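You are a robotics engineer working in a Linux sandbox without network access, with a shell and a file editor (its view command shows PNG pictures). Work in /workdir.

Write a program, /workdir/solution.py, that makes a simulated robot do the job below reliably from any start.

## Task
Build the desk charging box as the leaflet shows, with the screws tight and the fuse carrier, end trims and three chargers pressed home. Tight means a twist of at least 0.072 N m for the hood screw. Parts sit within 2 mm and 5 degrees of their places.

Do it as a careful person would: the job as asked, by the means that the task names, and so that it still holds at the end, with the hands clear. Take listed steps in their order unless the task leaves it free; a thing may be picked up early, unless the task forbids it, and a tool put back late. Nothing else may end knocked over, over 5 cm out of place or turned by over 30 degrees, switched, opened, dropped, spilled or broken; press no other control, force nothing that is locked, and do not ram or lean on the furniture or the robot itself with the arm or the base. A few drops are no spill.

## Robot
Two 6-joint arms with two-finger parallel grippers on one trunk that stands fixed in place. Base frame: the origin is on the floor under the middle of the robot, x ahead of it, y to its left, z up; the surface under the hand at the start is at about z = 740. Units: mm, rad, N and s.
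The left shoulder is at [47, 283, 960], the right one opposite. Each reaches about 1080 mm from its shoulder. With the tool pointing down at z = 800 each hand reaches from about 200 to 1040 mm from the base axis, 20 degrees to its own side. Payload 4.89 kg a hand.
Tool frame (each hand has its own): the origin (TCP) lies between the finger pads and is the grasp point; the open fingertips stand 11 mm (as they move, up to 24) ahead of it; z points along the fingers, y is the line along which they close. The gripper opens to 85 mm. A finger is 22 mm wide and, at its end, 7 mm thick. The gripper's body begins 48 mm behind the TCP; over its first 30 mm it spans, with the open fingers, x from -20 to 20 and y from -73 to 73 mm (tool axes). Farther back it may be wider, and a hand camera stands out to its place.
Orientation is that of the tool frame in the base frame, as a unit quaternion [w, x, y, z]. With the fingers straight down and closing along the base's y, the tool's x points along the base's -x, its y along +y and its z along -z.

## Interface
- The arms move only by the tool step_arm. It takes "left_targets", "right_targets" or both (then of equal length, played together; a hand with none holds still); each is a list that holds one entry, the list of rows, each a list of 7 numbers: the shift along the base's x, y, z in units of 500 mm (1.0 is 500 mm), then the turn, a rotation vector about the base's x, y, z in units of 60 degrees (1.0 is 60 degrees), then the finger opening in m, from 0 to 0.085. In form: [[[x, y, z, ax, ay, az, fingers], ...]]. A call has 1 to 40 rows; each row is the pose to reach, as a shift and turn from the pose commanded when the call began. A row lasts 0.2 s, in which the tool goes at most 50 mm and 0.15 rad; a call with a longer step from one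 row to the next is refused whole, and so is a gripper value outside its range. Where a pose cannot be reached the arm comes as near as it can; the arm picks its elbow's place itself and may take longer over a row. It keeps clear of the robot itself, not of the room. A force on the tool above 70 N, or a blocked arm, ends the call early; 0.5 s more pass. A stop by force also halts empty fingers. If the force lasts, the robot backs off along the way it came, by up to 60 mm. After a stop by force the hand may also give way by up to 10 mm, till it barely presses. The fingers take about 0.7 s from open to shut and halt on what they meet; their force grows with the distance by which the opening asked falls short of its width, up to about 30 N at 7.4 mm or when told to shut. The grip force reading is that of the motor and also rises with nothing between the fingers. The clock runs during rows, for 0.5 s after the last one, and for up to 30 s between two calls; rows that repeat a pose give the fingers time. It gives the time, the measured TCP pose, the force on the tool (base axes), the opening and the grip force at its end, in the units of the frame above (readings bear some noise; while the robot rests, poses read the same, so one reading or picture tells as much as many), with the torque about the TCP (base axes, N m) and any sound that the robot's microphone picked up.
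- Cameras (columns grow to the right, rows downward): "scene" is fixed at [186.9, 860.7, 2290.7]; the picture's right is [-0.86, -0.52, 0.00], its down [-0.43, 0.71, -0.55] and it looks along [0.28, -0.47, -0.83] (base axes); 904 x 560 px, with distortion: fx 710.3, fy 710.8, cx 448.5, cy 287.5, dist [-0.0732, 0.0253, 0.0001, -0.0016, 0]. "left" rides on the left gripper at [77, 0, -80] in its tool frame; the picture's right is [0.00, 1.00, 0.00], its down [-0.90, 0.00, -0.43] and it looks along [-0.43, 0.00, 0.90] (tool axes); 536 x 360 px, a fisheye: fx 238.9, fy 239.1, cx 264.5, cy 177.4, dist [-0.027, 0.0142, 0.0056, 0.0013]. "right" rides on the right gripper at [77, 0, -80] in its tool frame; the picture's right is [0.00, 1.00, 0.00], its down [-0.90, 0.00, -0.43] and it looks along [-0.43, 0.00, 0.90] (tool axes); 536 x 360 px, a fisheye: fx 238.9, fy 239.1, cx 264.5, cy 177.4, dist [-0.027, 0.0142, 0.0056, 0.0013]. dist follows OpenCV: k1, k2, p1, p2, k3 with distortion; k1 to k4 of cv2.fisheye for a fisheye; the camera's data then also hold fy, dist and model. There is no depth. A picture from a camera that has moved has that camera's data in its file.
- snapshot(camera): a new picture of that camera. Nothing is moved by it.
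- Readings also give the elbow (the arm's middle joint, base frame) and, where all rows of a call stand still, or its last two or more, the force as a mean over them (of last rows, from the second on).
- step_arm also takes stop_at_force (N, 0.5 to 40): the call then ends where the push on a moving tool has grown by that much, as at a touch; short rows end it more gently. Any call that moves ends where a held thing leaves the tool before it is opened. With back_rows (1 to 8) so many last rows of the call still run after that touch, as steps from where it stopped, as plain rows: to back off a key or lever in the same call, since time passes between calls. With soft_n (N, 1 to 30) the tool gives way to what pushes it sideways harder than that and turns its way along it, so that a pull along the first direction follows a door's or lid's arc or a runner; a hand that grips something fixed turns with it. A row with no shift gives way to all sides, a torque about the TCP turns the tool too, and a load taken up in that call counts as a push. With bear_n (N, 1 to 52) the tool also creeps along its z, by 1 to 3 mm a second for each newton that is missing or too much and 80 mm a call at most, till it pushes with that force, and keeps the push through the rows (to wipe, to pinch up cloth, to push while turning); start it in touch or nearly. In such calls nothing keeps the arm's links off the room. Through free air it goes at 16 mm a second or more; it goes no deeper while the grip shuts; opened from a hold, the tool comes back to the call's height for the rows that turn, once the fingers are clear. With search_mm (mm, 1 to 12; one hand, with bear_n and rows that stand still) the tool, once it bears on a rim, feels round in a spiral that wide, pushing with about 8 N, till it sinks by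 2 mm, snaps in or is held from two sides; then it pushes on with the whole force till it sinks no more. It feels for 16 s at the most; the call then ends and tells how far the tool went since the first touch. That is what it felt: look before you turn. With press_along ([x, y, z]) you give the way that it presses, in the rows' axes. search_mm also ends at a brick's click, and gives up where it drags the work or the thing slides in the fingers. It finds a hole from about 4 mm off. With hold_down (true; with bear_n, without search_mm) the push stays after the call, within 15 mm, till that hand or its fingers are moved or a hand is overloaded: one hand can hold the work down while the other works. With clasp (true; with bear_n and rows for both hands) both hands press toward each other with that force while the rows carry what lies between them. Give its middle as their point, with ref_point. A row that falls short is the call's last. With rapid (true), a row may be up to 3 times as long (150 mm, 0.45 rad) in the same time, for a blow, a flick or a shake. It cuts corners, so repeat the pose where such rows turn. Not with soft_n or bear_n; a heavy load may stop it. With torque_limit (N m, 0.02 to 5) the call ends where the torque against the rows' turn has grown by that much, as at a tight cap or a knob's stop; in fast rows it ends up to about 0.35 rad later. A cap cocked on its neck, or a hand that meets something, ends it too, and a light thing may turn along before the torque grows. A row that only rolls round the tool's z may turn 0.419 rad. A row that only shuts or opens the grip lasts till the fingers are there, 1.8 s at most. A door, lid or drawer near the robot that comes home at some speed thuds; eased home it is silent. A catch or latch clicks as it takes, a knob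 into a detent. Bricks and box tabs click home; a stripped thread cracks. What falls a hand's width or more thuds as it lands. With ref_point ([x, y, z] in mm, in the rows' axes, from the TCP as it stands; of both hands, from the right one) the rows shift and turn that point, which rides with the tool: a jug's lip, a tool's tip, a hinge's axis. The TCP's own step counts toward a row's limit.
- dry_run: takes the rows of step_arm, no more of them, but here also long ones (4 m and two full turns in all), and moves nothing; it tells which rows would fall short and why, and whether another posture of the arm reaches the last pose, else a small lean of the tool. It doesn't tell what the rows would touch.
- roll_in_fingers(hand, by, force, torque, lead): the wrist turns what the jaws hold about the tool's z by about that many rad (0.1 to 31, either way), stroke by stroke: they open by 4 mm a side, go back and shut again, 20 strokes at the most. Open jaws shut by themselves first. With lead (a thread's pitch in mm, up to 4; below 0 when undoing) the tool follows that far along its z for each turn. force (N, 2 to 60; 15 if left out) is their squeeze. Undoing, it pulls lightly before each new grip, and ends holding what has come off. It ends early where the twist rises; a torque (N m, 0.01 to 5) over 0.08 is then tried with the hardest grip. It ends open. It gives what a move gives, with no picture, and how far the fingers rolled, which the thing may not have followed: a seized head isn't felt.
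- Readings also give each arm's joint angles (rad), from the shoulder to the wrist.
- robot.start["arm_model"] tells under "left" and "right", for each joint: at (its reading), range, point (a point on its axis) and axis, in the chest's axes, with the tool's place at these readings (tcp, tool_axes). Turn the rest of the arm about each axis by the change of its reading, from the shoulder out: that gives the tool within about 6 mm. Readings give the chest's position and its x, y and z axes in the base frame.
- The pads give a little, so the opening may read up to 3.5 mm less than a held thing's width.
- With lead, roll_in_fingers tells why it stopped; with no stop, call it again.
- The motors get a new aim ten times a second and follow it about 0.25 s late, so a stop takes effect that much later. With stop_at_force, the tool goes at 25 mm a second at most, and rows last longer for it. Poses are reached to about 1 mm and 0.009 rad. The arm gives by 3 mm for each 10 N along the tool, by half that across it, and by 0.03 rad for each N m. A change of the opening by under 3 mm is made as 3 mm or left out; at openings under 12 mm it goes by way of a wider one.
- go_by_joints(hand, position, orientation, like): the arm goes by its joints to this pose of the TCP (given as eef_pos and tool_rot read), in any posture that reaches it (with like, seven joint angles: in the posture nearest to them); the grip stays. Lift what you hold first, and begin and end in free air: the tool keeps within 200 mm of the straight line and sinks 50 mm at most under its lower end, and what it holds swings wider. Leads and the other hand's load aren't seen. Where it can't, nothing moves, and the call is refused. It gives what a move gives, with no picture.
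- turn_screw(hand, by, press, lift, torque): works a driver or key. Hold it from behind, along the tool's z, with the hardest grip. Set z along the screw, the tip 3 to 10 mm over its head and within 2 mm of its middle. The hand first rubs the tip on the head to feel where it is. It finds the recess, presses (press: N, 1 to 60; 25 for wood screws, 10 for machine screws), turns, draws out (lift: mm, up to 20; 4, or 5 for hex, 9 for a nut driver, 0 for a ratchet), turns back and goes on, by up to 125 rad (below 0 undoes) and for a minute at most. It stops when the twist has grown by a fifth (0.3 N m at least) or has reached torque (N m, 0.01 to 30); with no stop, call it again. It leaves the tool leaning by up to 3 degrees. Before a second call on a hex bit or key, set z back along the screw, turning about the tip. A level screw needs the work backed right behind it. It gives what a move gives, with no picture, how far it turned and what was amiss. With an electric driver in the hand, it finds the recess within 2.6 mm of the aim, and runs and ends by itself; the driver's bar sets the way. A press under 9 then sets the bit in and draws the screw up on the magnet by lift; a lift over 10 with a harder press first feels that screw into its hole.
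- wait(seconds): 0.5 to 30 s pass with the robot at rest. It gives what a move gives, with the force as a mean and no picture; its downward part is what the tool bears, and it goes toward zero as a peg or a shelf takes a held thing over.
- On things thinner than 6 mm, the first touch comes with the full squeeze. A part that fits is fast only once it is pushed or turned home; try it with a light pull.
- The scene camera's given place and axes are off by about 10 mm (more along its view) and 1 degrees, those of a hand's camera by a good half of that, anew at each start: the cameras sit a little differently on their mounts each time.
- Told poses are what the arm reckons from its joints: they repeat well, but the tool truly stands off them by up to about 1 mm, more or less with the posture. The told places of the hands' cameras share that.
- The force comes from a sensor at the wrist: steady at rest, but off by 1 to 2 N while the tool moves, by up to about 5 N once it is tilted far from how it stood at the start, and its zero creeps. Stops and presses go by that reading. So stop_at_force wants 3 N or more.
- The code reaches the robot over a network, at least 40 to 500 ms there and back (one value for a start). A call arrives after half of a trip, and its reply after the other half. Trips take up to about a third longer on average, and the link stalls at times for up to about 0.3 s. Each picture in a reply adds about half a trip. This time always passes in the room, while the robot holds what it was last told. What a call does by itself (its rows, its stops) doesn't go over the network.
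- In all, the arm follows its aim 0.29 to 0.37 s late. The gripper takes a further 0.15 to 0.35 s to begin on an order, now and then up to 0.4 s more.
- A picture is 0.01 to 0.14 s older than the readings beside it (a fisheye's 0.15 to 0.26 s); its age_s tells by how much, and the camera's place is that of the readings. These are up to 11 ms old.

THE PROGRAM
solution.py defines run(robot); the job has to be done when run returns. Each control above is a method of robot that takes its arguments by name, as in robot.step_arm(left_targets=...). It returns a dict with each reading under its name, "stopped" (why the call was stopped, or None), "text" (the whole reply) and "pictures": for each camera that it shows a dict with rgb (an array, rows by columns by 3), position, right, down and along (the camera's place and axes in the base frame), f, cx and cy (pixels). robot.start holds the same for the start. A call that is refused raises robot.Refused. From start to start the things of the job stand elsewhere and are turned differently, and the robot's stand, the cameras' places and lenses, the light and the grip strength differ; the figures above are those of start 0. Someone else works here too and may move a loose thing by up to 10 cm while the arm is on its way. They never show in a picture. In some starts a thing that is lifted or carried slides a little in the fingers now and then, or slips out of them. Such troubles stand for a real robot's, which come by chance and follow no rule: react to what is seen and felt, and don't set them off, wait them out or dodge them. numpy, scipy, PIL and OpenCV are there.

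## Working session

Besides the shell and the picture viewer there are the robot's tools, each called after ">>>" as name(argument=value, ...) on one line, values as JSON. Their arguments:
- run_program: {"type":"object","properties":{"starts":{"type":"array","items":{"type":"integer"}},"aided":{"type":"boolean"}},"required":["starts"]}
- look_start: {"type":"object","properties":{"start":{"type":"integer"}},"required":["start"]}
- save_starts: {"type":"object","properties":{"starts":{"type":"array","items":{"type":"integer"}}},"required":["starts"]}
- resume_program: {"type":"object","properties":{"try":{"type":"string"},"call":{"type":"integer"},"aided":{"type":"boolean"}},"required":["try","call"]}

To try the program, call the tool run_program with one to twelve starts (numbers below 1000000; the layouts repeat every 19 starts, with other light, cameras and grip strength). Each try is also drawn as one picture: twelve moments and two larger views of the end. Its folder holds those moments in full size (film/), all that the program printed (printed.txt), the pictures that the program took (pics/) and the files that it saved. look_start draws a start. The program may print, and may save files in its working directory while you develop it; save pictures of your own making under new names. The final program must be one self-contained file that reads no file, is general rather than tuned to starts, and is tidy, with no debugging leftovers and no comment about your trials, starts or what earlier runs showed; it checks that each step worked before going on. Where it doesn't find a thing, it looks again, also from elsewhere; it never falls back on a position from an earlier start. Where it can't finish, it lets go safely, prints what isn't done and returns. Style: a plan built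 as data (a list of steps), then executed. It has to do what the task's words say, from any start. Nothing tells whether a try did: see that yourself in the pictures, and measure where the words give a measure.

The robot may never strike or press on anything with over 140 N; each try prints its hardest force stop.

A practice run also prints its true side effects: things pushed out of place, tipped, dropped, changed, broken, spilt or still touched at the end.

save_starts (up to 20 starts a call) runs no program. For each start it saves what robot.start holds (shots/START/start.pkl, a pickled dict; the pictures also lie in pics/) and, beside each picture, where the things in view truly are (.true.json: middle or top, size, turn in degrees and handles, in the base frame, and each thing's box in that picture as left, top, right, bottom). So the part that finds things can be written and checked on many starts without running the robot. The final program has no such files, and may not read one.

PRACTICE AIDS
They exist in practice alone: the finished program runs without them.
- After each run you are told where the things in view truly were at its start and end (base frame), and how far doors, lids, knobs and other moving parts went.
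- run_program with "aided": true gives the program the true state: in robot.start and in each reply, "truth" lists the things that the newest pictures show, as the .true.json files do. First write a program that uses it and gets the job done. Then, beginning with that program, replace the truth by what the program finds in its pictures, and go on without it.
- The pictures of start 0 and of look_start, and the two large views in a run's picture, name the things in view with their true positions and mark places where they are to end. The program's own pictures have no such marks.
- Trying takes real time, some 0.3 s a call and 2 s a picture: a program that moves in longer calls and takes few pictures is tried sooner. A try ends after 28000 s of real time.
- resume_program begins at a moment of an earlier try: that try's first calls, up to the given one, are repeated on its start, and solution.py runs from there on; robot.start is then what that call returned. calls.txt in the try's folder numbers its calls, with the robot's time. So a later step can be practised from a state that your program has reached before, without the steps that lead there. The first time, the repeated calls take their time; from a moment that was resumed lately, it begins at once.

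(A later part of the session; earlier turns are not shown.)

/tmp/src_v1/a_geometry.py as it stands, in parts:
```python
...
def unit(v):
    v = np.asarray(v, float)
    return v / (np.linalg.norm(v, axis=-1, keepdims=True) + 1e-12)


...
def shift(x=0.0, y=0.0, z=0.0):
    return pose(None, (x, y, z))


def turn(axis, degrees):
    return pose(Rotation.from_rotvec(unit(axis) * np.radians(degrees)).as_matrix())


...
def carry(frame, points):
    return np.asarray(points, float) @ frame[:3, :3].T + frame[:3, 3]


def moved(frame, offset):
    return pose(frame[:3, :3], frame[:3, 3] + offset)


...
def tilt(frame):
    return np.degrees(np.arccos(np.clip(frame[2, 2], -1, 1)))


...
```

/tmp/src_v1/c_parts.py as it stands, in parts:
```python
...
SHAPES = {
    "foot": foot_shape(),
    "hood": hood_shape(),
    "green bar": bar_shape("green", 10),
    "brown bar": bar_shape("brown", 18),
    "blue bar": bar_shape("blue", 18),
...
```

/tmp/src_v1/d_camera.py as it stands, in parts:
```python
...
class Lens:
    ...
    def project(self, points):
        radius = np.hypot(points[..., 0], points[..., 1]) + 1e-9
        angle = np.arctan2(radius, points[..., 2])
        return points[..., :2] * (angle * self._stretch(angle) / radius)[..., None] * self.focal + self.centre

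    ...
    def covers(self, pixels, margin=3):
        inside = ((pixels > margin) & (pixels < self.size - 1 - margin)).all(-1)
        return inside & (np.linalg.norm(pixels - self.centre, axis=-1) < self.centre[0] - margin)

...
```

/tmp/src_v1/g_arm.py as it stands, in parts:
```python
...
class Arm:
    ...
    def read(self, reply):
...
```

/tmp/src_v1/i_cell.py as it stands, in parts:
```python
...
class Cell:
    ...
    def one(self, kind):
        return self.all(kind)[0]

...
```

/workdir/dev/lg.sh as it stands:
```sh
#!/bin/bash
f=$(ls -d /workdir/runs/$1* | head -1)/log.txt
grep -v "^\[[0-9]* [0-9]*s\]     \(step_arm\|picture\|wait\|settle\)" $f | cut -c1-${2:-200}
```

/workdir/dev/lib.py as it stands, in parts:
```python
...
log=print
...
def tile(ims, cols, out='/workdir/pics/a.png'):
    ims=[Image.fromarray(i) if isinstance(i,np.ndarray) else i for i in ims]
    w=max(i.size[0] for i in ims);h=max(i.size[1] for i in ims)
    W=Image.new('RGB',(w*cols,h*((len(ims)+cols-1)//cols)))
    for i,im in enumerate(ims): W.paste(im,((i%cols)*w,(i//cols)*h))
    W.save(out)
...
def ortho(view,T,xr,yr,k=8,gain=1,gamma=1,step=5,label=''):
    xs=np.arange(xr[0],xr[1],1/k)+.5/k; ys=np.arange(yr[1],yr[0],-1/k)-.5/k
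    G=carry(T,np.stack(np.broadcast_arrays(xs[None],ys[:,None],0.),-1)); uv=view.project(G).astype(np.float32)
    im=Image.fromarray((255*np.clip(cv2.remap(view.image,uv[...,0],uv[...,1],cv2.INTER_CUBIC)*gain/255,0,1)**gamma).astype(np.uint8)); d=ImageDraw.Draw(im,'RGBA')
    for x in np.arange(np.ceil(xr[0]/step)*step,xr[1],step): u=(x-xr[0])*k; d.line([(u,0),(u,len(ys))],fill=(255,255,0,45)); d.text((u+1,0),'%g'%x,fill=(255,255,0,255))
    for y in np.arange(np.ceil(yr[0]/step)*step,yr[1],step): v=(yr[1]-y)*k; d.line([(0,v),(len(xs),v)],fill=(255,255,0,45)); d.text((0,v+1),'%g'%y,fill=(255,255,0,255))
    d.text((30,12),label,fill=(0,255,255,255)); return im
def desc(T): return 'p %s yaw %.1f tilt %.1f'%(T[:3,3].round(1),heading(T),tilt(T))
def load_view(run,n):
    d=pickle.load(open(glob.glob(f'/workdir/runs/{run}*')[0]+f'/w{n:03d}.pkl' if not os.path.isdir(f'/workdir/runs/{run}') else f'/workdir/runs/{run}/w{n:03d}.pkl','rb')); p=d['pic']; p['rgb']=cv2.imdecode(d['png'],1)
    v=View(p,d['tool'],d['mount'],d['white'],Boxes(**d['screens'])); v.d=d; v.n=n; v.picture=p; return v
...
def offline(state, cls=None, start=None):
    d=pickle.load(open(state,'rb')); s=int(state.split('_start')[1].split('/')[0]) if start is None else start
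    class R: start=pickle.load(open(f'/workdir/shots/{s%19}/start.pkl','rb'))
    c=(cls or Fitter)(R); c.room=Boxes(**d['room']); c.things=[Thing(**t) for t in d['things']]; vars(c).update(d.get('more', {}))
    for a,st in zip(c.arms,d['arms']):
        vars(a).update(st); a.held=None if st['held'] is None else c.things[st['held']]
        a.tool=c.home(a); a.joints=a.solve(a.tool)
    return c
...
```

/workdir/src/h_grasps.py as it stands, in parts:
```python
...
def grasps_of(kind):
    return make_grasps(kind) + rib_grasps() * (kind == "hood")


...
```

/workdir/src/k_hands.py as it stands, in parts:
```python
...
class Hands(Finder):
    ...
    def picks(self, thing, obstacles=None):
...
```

View /workdir/pics/a.png

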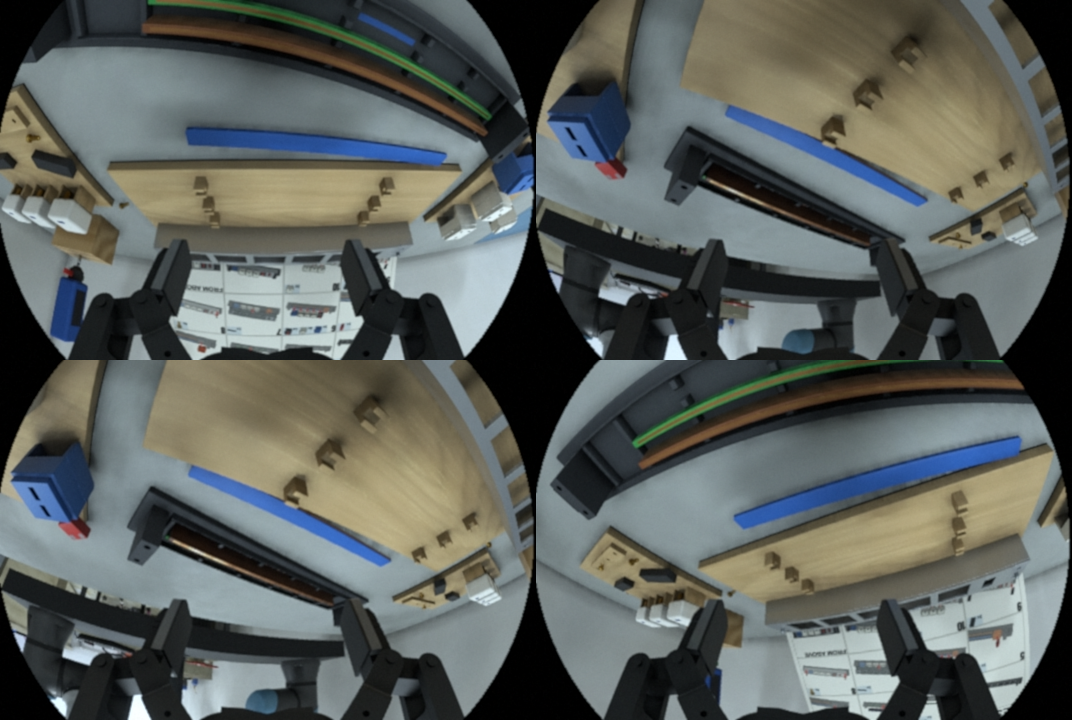

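```bash
cd /workdir && ls dev runs/038_start107/state_* && cat > /tmp/dbg.py <<'E'
exec(open('/workdir/dev/lib.py').read())
c=offline('runs/038_start107/state_0279.pkl', Builder)
b=c.one('blue bar'); P=b.place; print(desc(P))
for dx in (0,-5,-10,-20,-30):
    b.place=moved(P,dx*X); pk=c.picks(b); print(dx,len(pk),[(p.arm.name,p.grasp.width,p.grasp.tool[:3,3].round(1),round(tilt(b.place@p.grasp.tool)),p.play) for p in pk[:3]])
print(len(grasps_of('blue bar')))
E
python3 /tmp/dbg.py; cat src/m_fitter.py
```

```text
runs/038_start107/state_0104.pkl
runs/038_start107/state_0140.pkl
runs/038_start107/state_0150.pkl
runs/038_start107/state_0181.pkl
runs/038_start107/state_0191.pkl
runs/038_start107/state_0279.pkl

dev:
ba.py
build.sh
camlib.py
col.pkl
col.py
e1.py
e1base.py
e2.py
e3.py
e4.py
ed.py
final.py
final_v1.py
full.py
grip_S.pkl
grip_x.pkl
gripfit.py
gripscan.py
hooks.py
lg.sh
lib.py
m1.py
m2.py
m3.py
m4.py
mc_lean.py
ortho.py
parfit.py
pics.sh
s175.pkl
s92.pkl
sc1.py
sc2.py
sheet.py
show.py
steps.sh
t1.py
t10.py
t2.py
t3.py
t4.py
t5.py
t6.py
t7.py
t8.py
t9.py
t_search.py
wrap.py
x1.py
x2.py
x3.py
x4.py
xbase.py
p [649.8  17.9 742.5] yaw 84.3 tilt 90.0
0 0 []
-5 0 []
-10 0 []
-20 0 []
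-30 0 []
200


# ---------------------------------------------------------------- putting parts in their places

SEATED = 1.3    # a part whose top is felt less than this above where it belongs is home


class Fitter(Hands):
    """Sets parts on the foot and presses them home."""

    def seated(self, step):
        """The part that sits in this step's seat, or None."""
        return next((thing for thing in self.fitted()
                     if thing.kind == step.kind and np.allclose(thing.seat[:2, 3], step.seat[:2])), None)

    def choose(self, kind):
        """The loose part of this kind to take next: one in a hand, one that lies on the box, or the freest."""
        def order(thing):
            if self.holder(thing):
                return -2000.0
            bulk = thing.shape.bulk.at(thing.place)
            if bulk.clearance(self.box_shape().bulk.at(self.one("foot").place)) < 10:
                return -1000.0
            askew, effort = min(tilt(thing.place), 20), min([pick.cost for pick in self.picks(thing)], default=100)
            return askew + effort + 30 * self.troubles * self.rng.random()

        loose = [thing for thing in self.all(kind) if thing.seat is None]
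        return min(loose, key=order) if len(loose) > 1 else loose[0]

    def seat_place(self, seat, mate, views, carried):
        """Where a seat is, going by the whole box and then by the part that takes the new one."""
        self.see_box(views, carried)
        if mate is None:
            return self.one("foot").place @ seat
        others = Boxes.union([self.screens(mate), carried])
        place = refine(mate.shape, mate.place, views, others, (1, 1, 0.1, 0.001, 0.001, 0.01), reaches=(2, 1.5))
        log("  mate", rel(mate.place, place))
        return place @ inverse(mate.seat) @ seat

    def look_past(self, arm):
        """A picture from the hand that holds a thing, and what that thing hides in it."""
        view = self.picture(arm)
        self.check_hold(arm, view)
        return [view], arm.held.shape.boxes.at(view.tool @ inverse(arm.grip)).grown(0.5)

    def second_opinion(self, arm):
        """Has the other hand look at how the held part sits in the fingers, and at the box under it."""
        thing, other = arm.held, self.other(arm)
        thing.place = arm.tool @ inverse(arm.grip)
        ends = [carry(thing.place, thing.shape.middle + side * 0.8 * thing.shape.high[0] * X) for side in SIDES]
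        end, views = min(ends, key=lambda point: np.linalg.norm(point - other.base)), []
        with contextlib.suppress(NoWay):
            for _ in range(2):
                views.append(self.look(end, 190, [view.eye for view in views], other, alone=False))
        if views:
            before = self.one("foot").place
            self.measure_box(views, thing.shape.boxes.at(thing.place))
            bias = before @ inverse(self.one("foot").place)
            moves = displacements(arm.tool, steps(12, 1.5), [0], steps(9, 1.5), Y, steps(6, 2))
            score, place = hunt(thing.shape, inverse(bias) @ thing.place, views, self.screens(), moves, IN_FINGERS,
                                arm.tool)
            self.place_box(before)
            log("  second opinion %.2f" % score, rel(thing.place, bias @ place))
            if score > trusted(thing.kind):
                arm.grip = inverse(bias @ place) @ arm.tool
        self.go(other, self.home(other), alone=False)

    def aim(self, arm, seat, mate, height):
        """Brings the held part to this height over its seat. Gives the tool's pose for the seat."""
        for attempt in range(4):
            target = self.seat_place(seat, mate, *self.look_past(arm))
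            if self.present_hold(arm, target) is None and not self.roomy(arm, target):
                raise Trouble(f"the {arm.held.kind} has slid too far in the fingers")
            over = moved(target @ arm.grip, height * Z)
            distance = gap(arm.tool, over)[0]
            if distance > 8:
                arm.slide(moved(over, arm.above(over) * Z), pace=15)
            arm.settle(over)
            if attempt and distance < 1.5:
                break
        return target @ arm.grip

    def roomy(self, arm, target):
        tool = target @ arm.grip
        return arm.solve(tool) is not None and hand_boxes(arm.width + 3).at(tool).clearance(self.obstacles()) > -0.5

    def jiggle(self, arm, radius, force=5):
        """Under a light push, moves the held thing round in small circles so that it can drop into its seat."""
        ring = [radius * min(1, a / 3) * np.array([np.cos(a), np.sin(a), 0]) for a in np.linspace(0, 4 * np.pi, 17)]
        arm.bear(force, [moved(arm.tool, offset) for offset in ring] + [arm.tool] * 2)

    def lower(self, arm, goal, entered):
        """Lowers the held part until it rests; jiggles it unless it has entered. Gives its height over the seat."""
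        if not arm.feel(moved(goal, -5 * Z)):
            return -np.inf
        log("  touch", (arm.tool - goal)[:3, 3].round(1))
        arm.bear(8)
        log("  bear", (arm.tool - goal)[:3, 3].round(1), arm.force)
        for radius in (1.0, 2.0):
            if arm.above(goal) > entered:
                self.jiggle(arm, radius)
                log("  jiggled", (arm.tool - goal)[:3, 3].round(1), arm.force)
        return arm.above(goal)

    def fit(self, step):
        """Takes a part and sets it in its seat; a push fit is pushed in as far as the grip allows."""
        foot, thing, seat = self.one("foot"), self.choose(step.kind), shift(*step.seat)
        self.locate(foot)
        mate = min((t for t in self.fitted() if t.kind == step.mate), key=lambda t: abs(t.seat[0, 3] - seat[0, 3]),
                   default=None)
        ways = [(grasp, foot.place @ seat @ twin) for grasp in grasps_of(thing.kind) if grasp.slant < 31
                for twin in thing.shape.twins]
        before = foot.place
        hold = self.fetch(thing, self.holds(thing, ways))
        arm, turned = hold.arm, inverse(before) @ hold.target
        hover = max(step.depth + 22, self.box_shape().high[2] + 10 - seat[2, 3])
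        self.go(arm, moved(foot.place @ turned @ arm.grip, hover * Z))
        proud = step.depth - 2 if step.push_fit else 0.0
        for attempt in range(3):
            goal = self.aim(arm, turned, mate, step.depth + 3)
            height = self.lower(arm, goal, max(1.5, proud - 3.5))
            if -5 < height < max(proud, 5 if attempt == 2 else 1.5):
                break
            arm.slide(moved(goal, hover * Z), pace=10)
            if attempt == 2:
                if thing.kind == "trim" and height > 0:
                    arm.grip = TRIM_OVER @ arm.grip
                raise Trouble(f"the {thing.kind} does not go into its seat")
            self.second_opinion(arm)
        for force in (16, 24) if step.push_fit else ():
            arm.bear(force)
            log("  bear", force, (arm.tool - goal)[:3, 3].round(1), arm.force)
        felt_right = abs(arm.above(goal)) < SEATED
        self.let_go(arm, hold.play)
        if not any(self.sits(thing, seat, proud, felt_right) for _ in range(2)):
            raise thing.missed(f"the {thing.kind} does not sit in its seat")
        thing.seat, thing.doubtful = seat, False
        self.place_box(foot.place)

    def sits(self, thing, seat, proud, felt_right):
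        """Looks whether a part that was let go sits in its seat, or at most this much above it."""
        foot, shape = self.one("foot"), thing.shape
        thing.place = foot.place @ seat
        views = self.close_views(thing)
        self.measure_box(views, shape.boxes.at(thing.place))
        meant, others = foot.place @ seat, self.screens(thing)
        moves = displacements(meant, steps(3, 1.5), steps(3, 1.5), np.arange(0, proud + 8, 1.5),
                              Y, np.degrees(steps(3, 1.5) / shape.radius))
        score, thing.place = hunt(shape, meant, views, others, moves, (2, 2, 3, 0.02, 0.03, 0.03), meant)
        off = carry(inverse(meant) @ thing.place, shape.boxes.corners()) - shape.boxes.corners()
        astray = abs(off[..., :2]).max() > 3 or off[..., 2].max() > proud + 3
        log("SEAT", thing.kind, "%.2f at seat %.2f" % (score, support(shape, meant, views, others)), rel(meant, thing.place))
        if thing.kind == "socket":
            turned = best_way_round(shape, thing.place, views, others, ON_TABLE, 4)[1]
            log("  way round", rel(thing.place, turned))
            if gap(turned, thing.place)[1] > 45:
                thing.place = turned
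                return False
        if astray and score > (1.8 if felt_right else 1.25) * support(shape, meant, views, others):
            return False
        return score > 0.7 * trusted(thing.kind)

    def push_down(self, thing, step, along):
        """Presses on a spot of a part's top with the shut fingers. Gives how much too high it then stands."""
        foot, top = self.one("foot"), thing.seat @ shift(along, 0, thing.shape.high[2])
        ways = [Grasp(turn(Z, yaw) @ shift(z=finger_reach(0)) @ DOWN, 0.0, 0.0) for yaw in range(0, 360, 90)]
        target, obstacles = moved(foot.place @ top, 2 * Z), self.obstacles(thing)
        holds = cheapest(self.hold_with(arm, way, target, obstacles) for arm in self.arms for way in ways)
        if not holds:
            raise Trouble(f"no hand gets at the {thing.kind} to press it")
        hold = min(holds, key=lambda hold: hold.cost + sum(gap(hold.arm.tool, target @ hold.grasp.tool)) / 400)
        arm, arm.asked = hold.arm, 0.0
        self.go(arm, moved(foot.place @ top @ hold.grasp.tool, (step.depth + 15) * Z))
        self.see_box([self.picture(arm)])
        tool = foot.place @ top @ hold.grasp.tool
        arm.slide(moved(tool, (step.depth + 2) * Z), pace=10)
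        touched = arm.feel(moved(tool, -4 * Z), pace=2)
        log("  press touch", (arm.tool - tool)[:3, 3].round(1))
        for attempt, force in enumerate((33, 42) if step.push_fit else (12,)):
            if touched and arm.above(tool) < SEATED and (attempt or not step.push_fit):
                break
            arm.bear(force, [arm.tool] * 15)
            log("  pressed", (arm.tool - tool)[:3, 3].round(1), arm.force)
            arm.slide(moved(tool, max(5, arm.above(tool) + 4) * Z), pace=5)
            touched = arm.feel(moved(tool, -4 * Z), pace=1.5)
        height = arm.above(tool)
        log("PRESSED", thing.kind, touched, "%.1f" % height)
        self.back_out(arm, 40)
        return height

    def press(self, step):
        """Presses a part home, a bar at both ends, and feels whether it is."""
        thing = self.seated(step)
        self.free_hands()
        self.locate(self.one("foot"))
        spots = (0,) if step.push_fit else (-105, 105)
        heights = [self.push_down(thing, step, along) for along in spots]
        thing.fast = max(heights) < SEATED and min(heights) > -3
        if not thing.fast:
            rise = heights[-1] - heights[0]
            slope = turn(Y, -np.degrees(rise / 210))
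            thing.place = thing.place @ shift(np.clip(rise, -4, 4), 0, np.mean(heights)) @ slope
            thing.seat, thing.doubtful = None, True
            raise Trouble(f"the {thing.kind} does not go home")
```

```bash
cd /workdir && dev/lg.sh 038_start111 150 | sed -n '/STEP start screw/,/STEP tighten/p' | grep -v "snap\|  hole\|  box\|  firm\|large" | awk '/TROUBLE/{p=1} {a[NR]=$0; t[NR]=/TROUBLE/} END{for(i=1;i<=NR;i++){show=0; for(j=i;j<=i+7&&j<=NR;j++) if(t[j]) show=1; if(show) print a[i]}}' | head -70
```

```text
[531 1230s]   in hand 0.91 [-0.01  0.11 -0.  ] [ 0.  0. -0.]
[534 1234s]   touch [-0.3  0.1 -7.1]
[541 1240s] HEAD 0.96 [ 0.63 -0.74 -0.  ] [-0. -0.  0.]
[541 1240s] DONE start screw no truth
[541 1240s] STEP start screw (-160, 15, 35.0) 0
[541 1252s] take screw right 4.1 [ -7.4  -1.3 -17.4] y10.0 t0.0 7.0
[544 1260s]   confirm 0.26 [-0.53  0.09 -0.02] [ 0.  0. -0.]
[544 1260s] TROUBLE start screw the screw does not show where it was
[544 1260s] STEP start screw (-160, 15, 35.0) 1
[551 1271s] examine screw 0.94 [ 831.7 -144.8  756.4] y64.0 t180.0
[551 1291s] take screw right 8.698040226531742 [-22.8  -0.   18.8] y-167.1 t102.0 7.0
[555 1312s]   confirm 0.87 [-0.15 -0.6  -0.21] [ 2.7  0.2 -0.5]
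[561 1323s] TROUBLE start screw the fingers met something on their way to the screw
[831 1693s] small screw 0.00 [611.6 100.2 788.2] y4.6 t67.1
[836 1701s] small screw 0.00 [640.7 123.2 784.3] y146.6 t61.4
[841 1710s] small screw 0.00 [639.4 146.3 781.7] y-101.8 t92.8
[846 1717s] small screw 0.50 [663.  189.4 792.7] y-158.4 t64.6
[851 1725s] small screw 0.54 [678.3 235.2 788.7] y-132.9 t61.4
[855 1732s] small screw 0.00 [680.9 237.2 778.2] y122.9 t64.2
[859 1739s] small screw 0.00 [688.3 281.8 781.9] y-116.0 t55.2
[859 1739s] TROUBLE start screw not found: screw
[1085 2038s] small screw 0.20 [866.9  -9.5 746.5] y-148.2 t35.6
[1085 2042s]   blob brass 0.47 [649. 189.]
[1091 2052s] small screw 0.41 [658.6 181.8 795.8] y-117.3 t164.8
[1091 2056s]   blob brass 0.42 [659. 184.]
[1095 2061s] small screw 0.66 [666.1 189.8 789. ] y-137.8 t70.9
[1095 2065s]   blob brass 0.39 [659. 199.]
[1099 2070s] small screw 0.81 [652.1 192.6 783.9] y-32.8 t58.1
[1099 2105s] TROUBLE start screw the fingers do not get at the screw
[1159 2209s]   touch [-0.7 -0.2 -7.2]
[1165 2215s] HEAD 0.96 [ 0.17 -0.25 -0.  ] [ 0.  0. -0.]
[1165 2215s] DONE start screw no truth
[1165 2215s] STEP start screw (178, -15, 35.0) 0
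[1165 2231s] take screw right 8.698786405786883 [-20.9   0.7  27.6] y19.6 t102.0 7.0
[1169 2241s]   confirm 0.91 [-0.38  0.12 -0.57] [-1.2 -0.1  0.2]
[1174 2246s] set aside screw [ 560.2 -292.   744.5] y175.8 t78.0
[1175 2248s] TROUBLE start screw the screw left the fingers
[1221 2312s]   in hand 0.93 [-0.11 -0.21 -0.08] [-0.  0. -0.]
[1223 2316s]   probe [ 0.2  0.  -0.1]
[1225 2318s]   in hand 0.94 [-0.01 -0.01 -0.08] [-0.  0. -0.]
[1227 2321s]   touch [-0.5 -0.3 -7.2]
[1233 2327s] HEAD 0.96 [ 0.52  0.   -0.  ] [ 0.  0. -0.]
[1233 2327s] DONE start screw no truth
[1233 2327s] STEP start screw (178, 15, 35.0) 0
[1233 2353s] TROUBLE start screw the fingers do not get at the screw
[1431 2585s]   blob brass 0.19 [827. -18.]
[1435 2591s] small screw 0.30 [821.5 -10.3 769.8] y109.2 t138.0
[1435 2593s]   blob brass 0.18 [ 723. -238.]
[1440 2600s] small screw 0.75 [ 721.8 -251.7  758.6] y98.3 t88.5
[1440 2606s] take screw right 16.47321985726957 [-23.4  -0.2   8.8] y90.0 t91.5 7.0
[1443 2611s]   confirm 0.85 [ 0.13  1.26 -0.98] [ 1.9 -0.  -0. ]
[1448 2619s] set aside screw [ 550.1 -301.3  749.5] y88.3 t88.5
[1450 2622s] TROUBLE start screw the screw left the fingers
```

```bash
cd /workdir && sed -n '/^\[541 1252s\] take/,/^\[585 /p' runs/038_start111/log.txt | cut -c1-190 | head -48; grep -n "small screw 0.[5-9]\|examine screw" runs/038_start111/log.txt | cut -c1-120 | head -50
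```

```text
[541 1252s] take screw right 4.1 [ -7.4  -1.3 -17.4] y10.0 t0.0 7.0
[542 1257s]     step_arm 18  l [400.0, 419.8, 1220.0] F[-0.7, -0.9, -0.1] M[0.08, -0.08, -0.01] w85.1 g0.1 t 1164.9  
[543 1259s]     step_arm 20  r [831.9, -136.6, 808.9] F[0.1, -0.3, -0.8] M[0.0, 0.02, 0.0] w17.9 g0.1 t 1169.8  
[544 1260s]     picture 151 right
[544 1260s]   confirm 0.26 [-0.53  0.09 -0.02] [ 0.  0. -0.]
[544 1260s] TROUBLE start screw the screw does not show where it was
[544 1260s] STEP start screw (-160, 15, 35.0) 1
[545 1260s]     wait  {'seconds': 0.5} l [400.0, 419.9, 1219.8] F[-0.5, -0.5, -0.1] M[0.05, -0.05, 0.0] w85.1 g0.0 r [831.9, -136.6, 809.1] F[0.0, -0.2, -0.9] M[0.01, 0.02, 0.01] w17.9 g0.0 
[546 1261s]     step_arm 5  r [831.7, -136.6, 856.1] F[-0.6, -0.8, 0.0] M[0.09, -0.06, 0.01] w17.9 g0.0 t 1172.8  
[547 1262s]     step_arm 3  r [835.5, -98.5, 787.7] F[-1.3, -1.4, -0.7] M[0.15, -0.19, 0.02] w84.8 g0.0 t 1174.8  
[548 1263s]     picture 152 right
[549 1269s]     step_arm 20  r [830.6, -156.4, 849.0] F[-1.5, -1.1, -0.3] M[0.13, -0.18, 0.07] w84.8 g0.0 t 1181.8  
[550 1270s]     step_arm 11  r [828.8, -180.1, 798.5] F[-1.1, -1.2, 0.5] M[0.17, -0.16, 0.1] w84.8 g0.0 t 1184.8  
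[551 1271s]     picture 153 right
[551 1271s] examine screw 0.94 [ 831.7 -144.8  756.4] y64.0 t180.0
[551 1291s] take screw right 8.698040226531742 [-22.8  -0.   18.8] y-167.1 t102.0 7.0
[552 1307s]     step_arm 20  r [697.4, -209.6, 1124.0] F[-0.7, -1.5, -0.8] M[0.18, -0.09, 0.04] w44.2 g35.6 t 1207.7  
[553 1310s]     step_arm 20  r [737.2, -243.3, 855.1] F[-0.1, -1.1, -0.4] M[0.12, -0.03, 0.02] w44.2 g35.5 t 1212.4  
[554 1312s]     step_arm 4  r [739.9, -244.2, 814.7] F[-1.4, -1.3, -1.1] M[0.17, -0.19, 0.01] w44.2 g35.6 t 1213.9  
[555 1312s]     picture 154 right
[555 1312s]   confirm 0.87 [-0.15 -0.6  -0.21] [ 2.7  0.2 -0.5]
[556 1314s]     step_arm 2  r [741.4, -244.3, 793.4] F[-2.0, -2.0, 5.6] M[0.24, -0.02, 0.04] w44.2 g35.8 t 1215.2  
[556 1314s]     settle [-0.   0.5  1.3]
[557 1316s]     step_arm 4  r [741.2, -243.9, 793.3] F[-3.1, -0.5, 7.3] M[0.24, 0.02, 0.04] w44.2 g35.1 t 1216.7  
[557 1316s]     settle [-0.2  0.9  1.2]
[558 1318s]     step_arm 4  r [741.6, -244.3, 793.3] F[-4.1, 1.9, 9.1] M[0.17, 0.22, 0.02] w44.2 g35.6 t 1218.2  
[558 1318s]     settle [0.2 0.5 1.2]
[559 1320s]     step_arm 4  r [741.8, -244.5, 793.3] F[-1.7, 0.6, 10.9] M[0.33, 0.06, 0.04] w44.2 g35.5 t 1219.7  
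[560 1321s]     step_arm 14 {'stop_at_force': 5} r [741.6, -245.7, 793.5] F[-0.4, 0.1, 1.8] M[0.25, -0.04, 0.02] w44.2 g36.2 t 1221.0 STOP stopped in row 3 (right hand): the force on the too
[561 1323s]     step_arm 4  r [741.2, -246.2, 837.8] F[-0.7, -1.0, -0.9] M[0.12, -0.08, 0.01] w44.2 g35.8 t 1222.6  
[561 1323s] TROUBLE start screw the fingers met something on their way to the screw
[561 1323s] STEP start screw (-160, 15, 35.0) 2
[562 1324s]     wait  {'seconds': 0.5} l [399.9, 420.1, 1219.9] F[-0.9, -0.5, -0.5] M[0.06, -0.12, -0.02] w85.1 g0.1 r [741.3, -246.2, 837.6] F[-0.7, -1.1, -1.1] M[0.14, -0.09, 0.0] w44.2 g3
[563 1325s]     step_arm 3  r [741.1, -246.3, 854.5] F[-0.7, -1.5, -1.6] M[0.18, -0.1, 0.01] w44.2 g35.3 t 1225.0  
[564 1328s]     step_arm 16  r [722.7, -237.2, 813.7] F[0.0, -0.8, 0.9] M[0.06, -0.08, -0.08] w85.1 g0.1 t 1229.0  
[565 1329s]     picture 155 right
[566 1333s]     step_arm 20  r [441.7, -314.7, 1205.2] F[0.7, -1.5, -1.0] M[0.19, 0.09, 0.02] w85.1 g0.0 t 1235.0  
[567 1335s]     step_arm 20  r [773.8, -252.6, 807.1] F[0.3, -0.2, -0.6] M[0.02, 0.04, 0.06] w85.1 g0.0 t 1239.7  
[568 1336s]     step_arm 1  r [772.8, -253.1, 806.1] F[0.5, -1.1, -0.9] M[0.14, 0.04, 0.08] w85.1 g0.1 t 1240.6  
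[569 1337s]     picture 156 right
[569 1337s] examine screw 0.00 [ 726.7 -241.1  748.3] y-24.9 t68.1
[569 1337s] searching screw
[570 1338s]     step_arm 5  r [702.5, -251.5, 925.2] F[-0.6, -1.1, -1.1] M[0.12, -0.14, 0.09] w85.1 g0.1 t 1242.9  
[571 1339s]     picture 157 right
[572 1342s]     step_arm 18  r [736.0, -242.5, 929.7] F[-1.2, -1.2, 0.2] M[0.16, -0.17, 0.02] w85.1 g0.0 t 1247.5  
[573 1343s]     picture 158 right
[574 1344s]     step_arm 6  r [770.1, -266.7, 925.0] F[-0.7, -1.5, 0.5] M[0.18, -0.13, -0.06] w85.1 g0.1 t 1249.7  
[575 1345s]     picture 159 right
154:[109 593s] small screw 0.96 [ 734.  -256.2  754. ] y62.3 t78.0
161:[114 602s] small screw 0.96 [ 664.6 -317.6  742. ] y150.8 t78.0
167:[118 609s] small screw 0.93 [ 690.5 -213.7  752. ] y-93.9 t0.0
174:[123 617s] small screw 0.95 [ 831.8 -144.9  756.4] y-77.5 t180.0
967:[551 1271s] examine screw 0.94 [ 831.7 -144.8  756.4] y64.0 t180.0
993:[569 1337s] examine screw 0.00 [ 726.7 -241.1  748.3] y-24.9 t68.1
1046:[607 1398s] small screw 0.54 [ 741.6 -252.4  750.8] y110.3 t77.0
1096:[648 1451s] small screw 0.59 [643.9 190.1 795.3] y153.2 t94.0
1101:[652 1455s] small screw 0.59 [668.8 228.1 783.8] y-122.5 t22.6
1139:[686 1491s] small screw 0.57 [ 734.1 -246.6  752.4] y12.1 t166.0
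1253:[784 1617s] small screw 0.58 [644.9 189.6 801.1] y163.5 t104.9
1259:[788 1627s] small screw 0.65 [661.1 234.5 791.2] y159.7 t95.0
1265:[792 1636s] small screw 0.68 [672.4 234.6 801.1] y2.9 t137.9
1271:[796 1645s] small screw 0.56 [646.6 192.7 793.3] y-35.9 t88.4
1331:[846 1717s] small screw 0.50 [663.  189.4 792.7] y-158.4 t64.6
1337:[851 1725s] small screw 0.54 [678.3 235.2 788.7] y-132.9 t61.4
1467:[951 1873s] small screw 0.68 [660.2 184.2 797.9] y-20.3 t92.5
1600:[1071 2006s] small screw 0.61 [ 727.4 -242.1  759.9] y-22.0 t160.0
1614:[1081 2029s] small screw 0.64 [ 742.7 -248.3  749.9] y-146.3 t134.6
1634:[1095 2061s] small screw 0.66 [666.1 189.8 789. ] y-137.8 t70.9
1640:[1099 2070s] small screw 0.81 [652.1 192.6 783.9] y-32.8 t58.1
1648:[1104 2119s] examine screw 0.00 [662.4 197.1 774.7] y-74.0 t41.0
1671:[1122 2141s] small screw 0.80 [ 738.  -230.7  755.8] y-169.4 t150.6
1774:[1190 2263s] small screw 0.96 [ 546.  -290.6  742. ] y131.7 t78.0
1851:[1239 2368s] examine screw 0.00 [ 757.8 -228.4  748.9] y153.0 t73.1
1989:[1349 2495s] small screw 0.65 [ 733.  -246.6  753.5] y-73.5 t168.4
2092:[1440 2600s] small screw 0.75 [ 721.8 -251.7  758.6] y98.3 t88.5
2123:[1462 2635s] small screw 0.97 [ 552.2 -255.8  742. ] y-88.4 t78.0
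```

```bash
cd /workdir && for f in runs/0[23]*/log.txt; do awk -v f=$f '/TROUBLE.*left the fingers/{k=$0; sub(/.*the /,"",k); what=$0; sub(/ left the fingers/,"",what); sub(/.* the /,"",what); w=1; next} w&&/\] (take|examine) /{ if($0 ~ /examine/ && index($0,what)) {print f, $0; w=0} else if ($0 ~ /take/) w=0 }' $f; done | grep "bar\|hood\|driver" | cut -c1-130 | tail -30; echo; grep -h "TROUBLE" runs/03[0-8]*/log.txt | sed 's/^.*TROUBLE //' | sort | uniq -c | sort -rn | head -40
```

```text
runs/029_start2/log.txt [169 400s] examine brown bar 0.67 [784.7  35.  761.2] y89.8 t0.0
runs/031_start6/log.txt [229 699s] examine green bar 0.46 [559.5 -74.7 748.5] y94.3 t11.4
runs/031_start7/log.txt [174 603s] examine brown bar 0.66 [783.9 -61.  762. ] y89.1 t0.0
runs/031_start7/log.txt [226 679s] examine blue bar 0.62 [818.3 -66.2 762. ] y90.1 t0.0
runs/031_start7/log.txt [252 721s] examine blue bar 0.31 [702.5 -55.8 745.6] y88.8 t3.8
runs/033_start12/log.txt [135 685s] examine green bar 0.48 [701.  -21.6 760.1] y90.4 t0.0
runs/033_start8/log.txt [203 812s] examine green bar 0.58 [536.9  46.  749.1] y117.8 t5.4
runs/034_start63/log.txt [228 912s] examine blue bar 0.45 [621.7 -48.8 748.5] y93.2 t4.0
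runs/035_start82/log.txt [187 1038s] examine brown bar 0.60 [732.8 -15.8 762. ] y89.8 t0.0
runs/035_start82/log.txt [547 1802s] examine hood 0.67 [832.4 -15.  752. ] y-90.1 t0.0
runs/038_start107/log.txt [219 714s] examine blue bar 0.58 [649.8  19.  742.5] y84.8 t90.0
runs/038_start113/log.txt [146 652s] examine green bar 0.62 [650.4 -62.2 740. ] y86.4 t0.0
runs/038_start99/log.txt [144 663s] examine green bar 0.67 [787.  -73.1 762. ] y88.1 t0.0

     29 start screw the fingers do not get at the screw
     24 start screw screw there is no free spot for the screw
     16 start screw the screw left the fingers
     14 stow driver there is no place to look from
     11 tighten screw the screw did not come tight
      9 fit blue bar the fingers do not get at the blue bar
      8 start screw the left arm does not get to its goal
      8 start screw screw the fingers do not get at the screw
      8 start screw no clear way for the left arm
      7 stow driver no clear way for the right arm
      7 start screw screw no clear way for the right arm
      7 fit trim the trim does not go into its seat
      7 fit hood the fingers do not get at the hood
      6 fit socket the socket left the fingers
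      6 fit charger the charger does not go into its seat
      6 fit brown bar the fingers do not get at the brown bar
      5 fit trim the fingers did not close on the trim
      5 fit green bar the green bar left the fingers
      5 fit fuse carrier the fingers do not get at the fuse carrier
      5 fit blue bar the blue bar left the fingers
      4 fit blue bar the blue bar does not show where it was
      3 stow driver the driver does not go into its stand
      3 start screw the other hand does not find the screw's head
      3 fit trim the trim does not show where it was
      3 fit trim the fingers do not get at the trim
      2 start screw the fingers did not close on the screw
      2 start screw screw the screw's tip does not find the hood
      2 fit trim the trim does not sit in its seat
      2 fit switch the switch does not go into its seat
      2 fit socket the socket does not sit in its seat
      2 fit socket the socket does not show where it was
      2 fit fuse carrier the fuse carrier has slid too far in the fingers
      2 fit brown bar the brown bar left the fingers
      2 fit blue bar the fingers did not close on the blue bar
      1 tighten screw the screw does not stand in its hole
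      1 survey the leaflet does not show
      1 start screw the screw does not show where it was
      1 start screw the screw does not go into its hole
      1 start screw the fingers met something on their way to the screw
      1 start screw screw the screw left the fingers
```

```bash
cd /workdir && cat > /tmp/dbg.py <<'E'
exec(open('/workdir/dev/lib.py').read())
rng=np.random.default_rng(0)
for run in ('038_start99','038_start108','038_start109','038_start110','038_start111','038_start112','038_start113','035_start82','035_start85'):
    out={k:[] for k in ('screw','switch','fuse carrier','fuse block')}
    N=len(glob.glob(f'runs/{run}/w*.pkl'))
    for n in range(30,N,3):
        v=load_view(run,n)
        for k,p in v.d['things']:
            if k not in out: continue
            pt={'screw':(0,0,10),'switch':(0,0,45),'fuse carrier':(0,0,28),'fuse block':(0,18,26)}[k]
            P=carry(p,pt); d=np.linalg.norm(P-v.eye); uv=v.project(P)
            if d>170 or not v.lens.covers(uv,30): continue
            r=int(8*240/d); u,w=np.round(uv).astype(int); c=cv2.GaussianBlur(v.image[w-r:w+r,u-r:u+r],(0,0),.5)/v.white+0.08
            y=np.log(c[...,:2].mean(2)/c[...,2]); m=y>(0.75 if k=='screw' else 0.45)
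            out[k]+=list((c[...,1]/c[...,0])[m])
    print(run,*['%s %s'%(k,np.percentile(x,[2,10,50,90]).round(2)) for k,x in out.items() if x])
E
python3 /tmp/dbg.py
```

```text
038_start99 screw [0.67 0.71 0.76 0.8 ] switch [0.28 0.3  0.32 0.42] fuse carrier [0.33 0.34 0.37 0.47] fuse block [0.33 0.34 0.39 0.5 ]
038_start108 screw [0.71 0.73 0.76 0.79] switch [0.27 0.28 0.34 0.43] fuse carrier [0.33 0.35 0.41 0.48] fuse block [0.39 0.44 0.45 0.54]
038_start109 screw [0.66 0.69 0.74 0.78] switch [0.26 0.26 0.29 0.37] fuse carrier [0.32 0.33 0.37 0.46] fuse block [0.33 0.35 0.44 0.49]
038_start110 screw [0.7  0.73 0.76 0.79] switch [0.29 0.29 0.35 0.43] fuse carrier [0.31 0.35 0.42 0.47] fuse block [0.34 0.39 0.45 0.51]
038_start111 screw [0.31 0.32 0.76 0.79] switch [0.28 0.29 0.34 0.43] fuse carrier [0.34 0.35 0.39 0.46] fuse block [0.34 0.35 0.39 0.47]
038_start112 screw [0.63 0.68 0.75 0.79] switch [0.26 0.27 0.32 0.44] fuse carrier [0.32 0.33 0.38 0.45] fuse block [0.33 0.36 0.44 0.49]
038_start113 screw [0.7  0.72 0.77 0.79] switch [0.27 0.28 0.31 0.38] fuse carrier [0.29 0.33 0.4  0.46] fuse block [0.31 0.35 0.45 0.52]
035_start82 screw [0.68 0.72 0.77 0.8 ] switch [0.26 0.26 0.32 0.42] fuse carrier [0.32 0.33 0.37 0.46] fuse block [0.33 0.36 0.43 0.48]
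035_start85 screw [0.71 0.74 0.77 0.79] switch [0.25 0.26 0.3  0.38] fuse carrier [0.3  0.33 0.36 0.46] fuse block [0.32 0.34 0.45 0.49]
```

```bash
cd /workdir && cat > /tmp/dbg.py <<'E'
exec(open('/workdir/dev/lib.py').read())
ims=[]
def strip(v,P,h,name):
    for face,T in (('top',P@shift(z=h)),('bottom',P@turn(X,180))):
        cosine=unit(v.eye-T[:3,3])@T[:3,2]
        if cosine>0.15:
            im=ortho(v,T,(-126,126),(-8,8),k=5,gamma=.8,step=500,label=f'{name} {v.n} {face} cos {cosine:.2f}'); ims.append(im)
for run,kind,ns in (('038_start107','blue bar',(73,74,75,76,77,78)),('038_start107','blue bar',(66,)),('038_start107','brown bar',(56,57)),('038_start107','green bar',(46,47))):
    for n in ns:
        v=load_view(run,n); P=[p for k,p in v.d['things']+v.d['held'] if k==kind][0]
        strip(v,P,SHAPES[kind].high[2],kind)
tile(ims,1)
E
python3 /tmp/dbg.py; grep "examine .* bar" -B3 runs/038_start107/log.txt | grep -v step_arm | head -20; cat src/e_fit.py | sed -n 1,215p
```

```text
[116 568s]     picture 47 right
[116 568s] examine green bar 0.59 [697.1 -13.9 762. ] y89.8 t0.0
--
[156 619s]     picture 57 right
[156 620s] examine brown bar 0.62 [733.5 -15.3 762. ] y90.0 t0.0
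--
[197 672s]     picture 67 right
[197 672s] examine blue bar 0.55 [769.5 -15.  762. ] y89.9 t0.0
--
[219 714s]     picture 74 left
[219 714s] examine blue bar 0.58 [649.8  19.  742.5] y84.8 t90.0
--
[222 718s]     picture 75 left
[224 720s]     picture 76 left
[224 720s] examine blue bar 0.63 [649.4  18.3 742.5] y84.6 t90.0
--
[230 728s]     picture 78 left
[230 728s] examine blue bar 0.60 [649.8  19.  742.5] y84.8 t90.0
--
[243 759s]     picture 83 left


# ---------------------------------------------------------------- fitting shapes to pictures

# Ranges of log(red / green), log(green / blue) and brightness, with the table's grey as the unit.
COLOURS = {
    "black": ((-0.09, 0.22), (-0.11, 0.35), (0.0, 0.55)),
    "hole": ((-2.0, 2.0), (-2.0, 2.0), (0.0, 0.55)),
    "blue": ((-1.5, -0.12), (-1.2, -0.30), (0.25, 2.5)),
    "green": ((-1.5, -0.10), (0.35, 1.2), (0.3, 2.5)),
    "brown": ((0.30, 0.60), (0.12, 0.60), (0.3, 1.05)),
    "orange": ((0.52, 1.6), (0.36, 2.0), (0.3, 2.5)),
    "red": ((0.55, 2.0), (-0.15, 0.2), (0.3, 2.5)),
    "grey": ((-0.03, 0.14), (-0.06, 0.19), (0.45, 1.25)),
    "white": ((-0.02, 0.11), (-0.02, 0.15), (0.65, 3.0)),
    "steel": ((-0.05, 0.35), (-0.06, 0.2), (0.35, 2.0)),
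    "brass": ((0.12, 0.6), (0.55, 2.5), (0.15, 2.5)),
    "copper": ((-0.5, 0.7), (-0.7, 0.9), (0.25, 2.5)),
    "wood": ((0.12, 0.25), (0.22, 0.45), (0.4, 1.5)),
}


def likeness(colours, name):
    """From 0 to 1, how well each colour fits the named one."""
    logs = np.log(colours + 0.04)
    features = logs[..., 0] - logs[..., 1], logs[..., 1] - logs[..., 2], colours.max(-1)
    excess = sum((np.maximum(0, np.maximum(low - value, value - high)) / soft) ** 2
                 for value, (low, high), soft in zip(features, COLOURS[name], (0.06, 0.07, 0.13)))
    return np.exp(-excess)


class View:
    """One picture of a hand camera, with where it was taken from and what of the robot stood in it."""

    def __init__(self, picture, tool, mount, white, screens):
        self.lens = Lens(picture)
        self.tool = tool
        self.camera = tool @ mount
        self.eye = self.camera[:3, 3]
        self.into = inverse(self.camera)
        self.image = picture["rgb"].astype(np.float32)
        self.white = np.asarray(white, np.float32)
        self.screens = screens

    def project(self, points):
        return self.lens.project(carry(self.into, points))

    def rays(self, pixels):
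        return self.lens.rays(pixels) @ self.camera[:3, :3].T

    def sees(self, points, others=None):
        seen = self.lens.covers(self.project(points))
        for boxes in (self.screens, others):
            if boxes is not None:
                seen[seen] = ~boxes.hide(self.eye, points[seen])
        return seen

    def colours(self, points):
        """Colours at these points, scaled so that the table reads (1, 1, 1)."""
        return sample(self.image, self.project(points)) / self.white


class Edges:
    """The edge points of a placed shape that one view shows, in the shape's frame."""

    def __init__(self, shape, place, view, others=None, stride=1):
        eye = carry(inverse(place), view.eye)
        points, alongs, outs, radii, marks = (
            values[::stride] for values in (shape.points, shape.alongs, shape.outs, shape.radii, shape.marks))
        lifted = points + 0.25 * outs
        seen = marks > 0
        if radii.any():
            core = points - outs * (radii * np.sqrt(2))[:, None]
            sideways = unit(np.cross(alongs, core - eye))
            facing = (sideways * outs).sum(1)
            points = core + sideways * (np.sign(facing) * radii)[:, None]
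            seen &= (radii == 0) | (abs(facing) > 0.7)
        seen[seen] = view.sees(carry(place, lifted[seen]), others)
        seen[seen] = ~shape.boxes.hide(eye, lifted[seen])
        self.view, self.points = view, points[seen]
        relative = view.into @ place
        alongs = alongs[seen] @ relative[:3, :3].T
        self.pixels, self.normals, length = view.lens.line(carry(relative, self.points), alongs)
        self.weight = np.minimum(1, length * shape.spacing * stride / 2) * marks[seen]

    def match(self, reach):
        """Finds the picture's edges nearby: their offsets in pixels and how clear they are."""
        offsets, values, slope = profiles(self.view.image, self.pixels, self.normals, reach)
        self.places, heights = peaks(offsets, np.linalg.norm(slope, axis=2))
        contrast = heights / (1.2 + 0.012 * values[:, 1:-1].mean(2))
        self.quality = contrast ** 2 / (contrast ** 2 + 4)
        return self


def matched_edges(shape, place, views, others, reach, stride=1):
    every = [Edges(shape, place, view, others, stride) for view in views]
    return [edges.match(reach) for edges in every if len(edges.points) > 2]


FREE = (20, 20, 20, 0.5, 0.5, 0.5)
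LYING = (20, 20, 0.02, 1e-4, 1e-4, 0.5)


def refine(shape, place, views, others=None, slack=FREE, axes=None, reaches=(5, 3, 2, 1.5), stride=1):
    """Moves the shape onto the pictures' edges. slack tells how freely, along and about the given axes."""
    first = place
    axes = np.eye(3) if axes is None else axes[:3, :3]
    stiffness = np.diag(1 / np.square(slack)) * 2
    for reach in reaches:
        data = matched_edges(shape, place, views, others, reach, stride)
        if not data:
            break
        for spread in (0.6 * reach, 0.4 * reach, 0.3 * reach):
            pivot = pose(axes, carry(place, shape.middle))
            drift = inverse(pivot) @ place @ inverse(first) @ pivot
            system, target = stiffness.copy(), -stiffness @ np.r_[drift[:3, 3], rotation_vector(drift)]
            for edges in data:
                view, normals, weight = edges.view, edges.normals, edges.weight
                points = carry(place, edges.points)
                seen = carry(view.into, points)
                misses = edges.places - ((view.lens.project(seen) - edges.pixels) * normals).sum(1)[:, None]
                trust = edges.quality / (1 + (misses / spread) ** 2) ** 2
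                best = (np.arange(len(trust)), trust.argmax(1))
                pull = view.lens.slope(seen, normals) @ view.into[:3, :3] @ axes
                rows = np.c_[pull, np.cross((points - pivot[:3, 3]) @ axes, pull)]
                system += rows.T @ (rows * (weight * trust[best])[:, None])
                target += rows.T @ (weight * trust[best] * misses[best])
            place = pivot @ twist(np.linalg.solve(system, target)) @ inverse(pivot) @ place
    return place


def edge_support(shape, place, views, others=None):
    """The share of the shape's visible edges that the pictures show, and how much edge was in sight."""
    found = total = 0.0
    for edges in matched_edges(shape, place, views, others, 2):
        found += edges.weight @ (edges.quality * np.exp(-(edges.places / 1.2) ** 2)).max(1)
        total += edges.weight.sum()
    return found / (total + 5), total


def facing_skin(shape, place, view, others=None):
    eye = carry(inverse(place), view.eye)
    lifted = shape.skin + 0.25 * shape.normals
    seen = (unit(eye - shape.skin) * shape.normals).sum(1) > 0.2
    seen[seen] = view.sees(carry(place, lifted[seen]), others)
    seen[seen] = ~shape.boxes.hide(eye, lifted[seen])
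    return np.flatnonzero(seen)


def colour_support(shape, place, views, others=None):
    """How well the pictures show the shape's colours on its faces; small patches count for more than their size."""
    sums, counts = np.zeros((2, len(shape.colours)))
    for view in views:
        seen = facing_skin(shape, place, view, others)
        colours = view.colours(carry(place, shape.skin[seen]))
        for index, name in enumerate(shape.colours):
            chosen = shape.tints[seen] == index
            sums[index] += likeness(colours[chosen], name).sum()
            counts[index] += chosen.sum()
    weights = np.sqrt(counts)
    return weights @ (sums / np.maximum(counts, 1)) / (weights.sum() + 0.2)


def support(shape, place, views, others=None):
    return edge_support(shape, place, views, others)[0] * colour_support(shape, place, views, others) ** 0.7


def sphere_points(count):
    height = (np.arange(count) + 0.5) / count
    angle = np.arange(count) * np.pi * (3 - np.sqrt(5))
    return np.stack([np.sqrt(1 - height ** 2) * np.cos(angle), np.sqrt(1 - height ** 2) * np.sin(angle), height], 1)


CUBE_TURNS = Rotation.create_group("O").as_matrix()


class Patch:
    """The piece of a picture round a point, with its edges sorted by direction."""

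    def __init__(self, view, point, radius, colours):
        self.view = view
        scale = view.lens.focal[0] / np.linalg.norm(point - view.eye)
        middle, half = view.project(point), 1.25 * (radius + 14) * scale + 4
        self.corner = np.clip(np.round(middle - half), 0, view.lens.size - 8).astype(int)
        far = np.clip(np.round(middle + half), self.corner + 8, view.lens.size).astype(int)
        image = cv2.GaussianBlur(view.image[self.corner[1]:far[1], self.corner[0]:far[0]], (0, 0), 0.8)
        self.likeness = [likeness(image / view.white, name) for name in colours]
        down, right = np.gradient(image, axis=(0, 1))
        xx, xy, yy = (cv2.GaussianBlur((a * b).sum(2), (0, 0), 1.0)
                      for a, b in ((right, right), (right, down), (down, down)))
        self.angle = np.arctan2(2 * xy, xx - yy) / 2
        contrast = np.hypot(2 * xy, xx - yy) / (1.5 + 0.015 * image.mean(2)) ** 2
        self.strength = contrast / (contrast + 4) * (np.hypot(2 * xy, xx - yy) / (xx + yy + 1e-6)) ** 4
        self.blur = max(1.0, 1.3 * scale)

    def planes(self, point, radius, colour):
        """For edge pixels on or beside the colour: the normal of the plane through eye and edge, and a weight."""
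        beside = cv2.dilate(cv2.blur(self.likeness[colour], (3, 3)), np.ones((5, 5)))
        row, column = np.nonzero(self.strength * beside > 0.15)
        pixels, angle = np.c_[column, row] + self.corner, self.angle[row, column]
        rays = self.view.rays(pixels)
        normals = unit(np.cross(rays, self.view.rays(pixels + np.c_[-np.sin(angle), np.cos(angle)])))
        depth = np.linalg.norm(point - self.view.eye)
        aside = np.linalg.norm(np.cross(rays, point - self.view.eye), axis=1)
        weights = (self.strength * beside)[row, column] * np.exp(-(aside / (radius + 3)) ** 6)
        return normals, weights * self.view.sees(self.view.eye + depth * rays)

    def edge_maps(self):
        bins = np.arange(8) * np.pi / 8
        maps = [self.strength * np.maximum(np.cos(2 * (self.angle - b)), 0) ** 3 for b in bins]
        square = np.ones((2 * int(self.blur / 1.5) + 1,) * 2)
        return np.stack([cv2.GaussianBlur(cv2.dilate(m.astype(np.float32), square), (0, 0), self.blur / 1.5)
                         for m in maps])

    def look_up(self, maps, layers, pixels):
```

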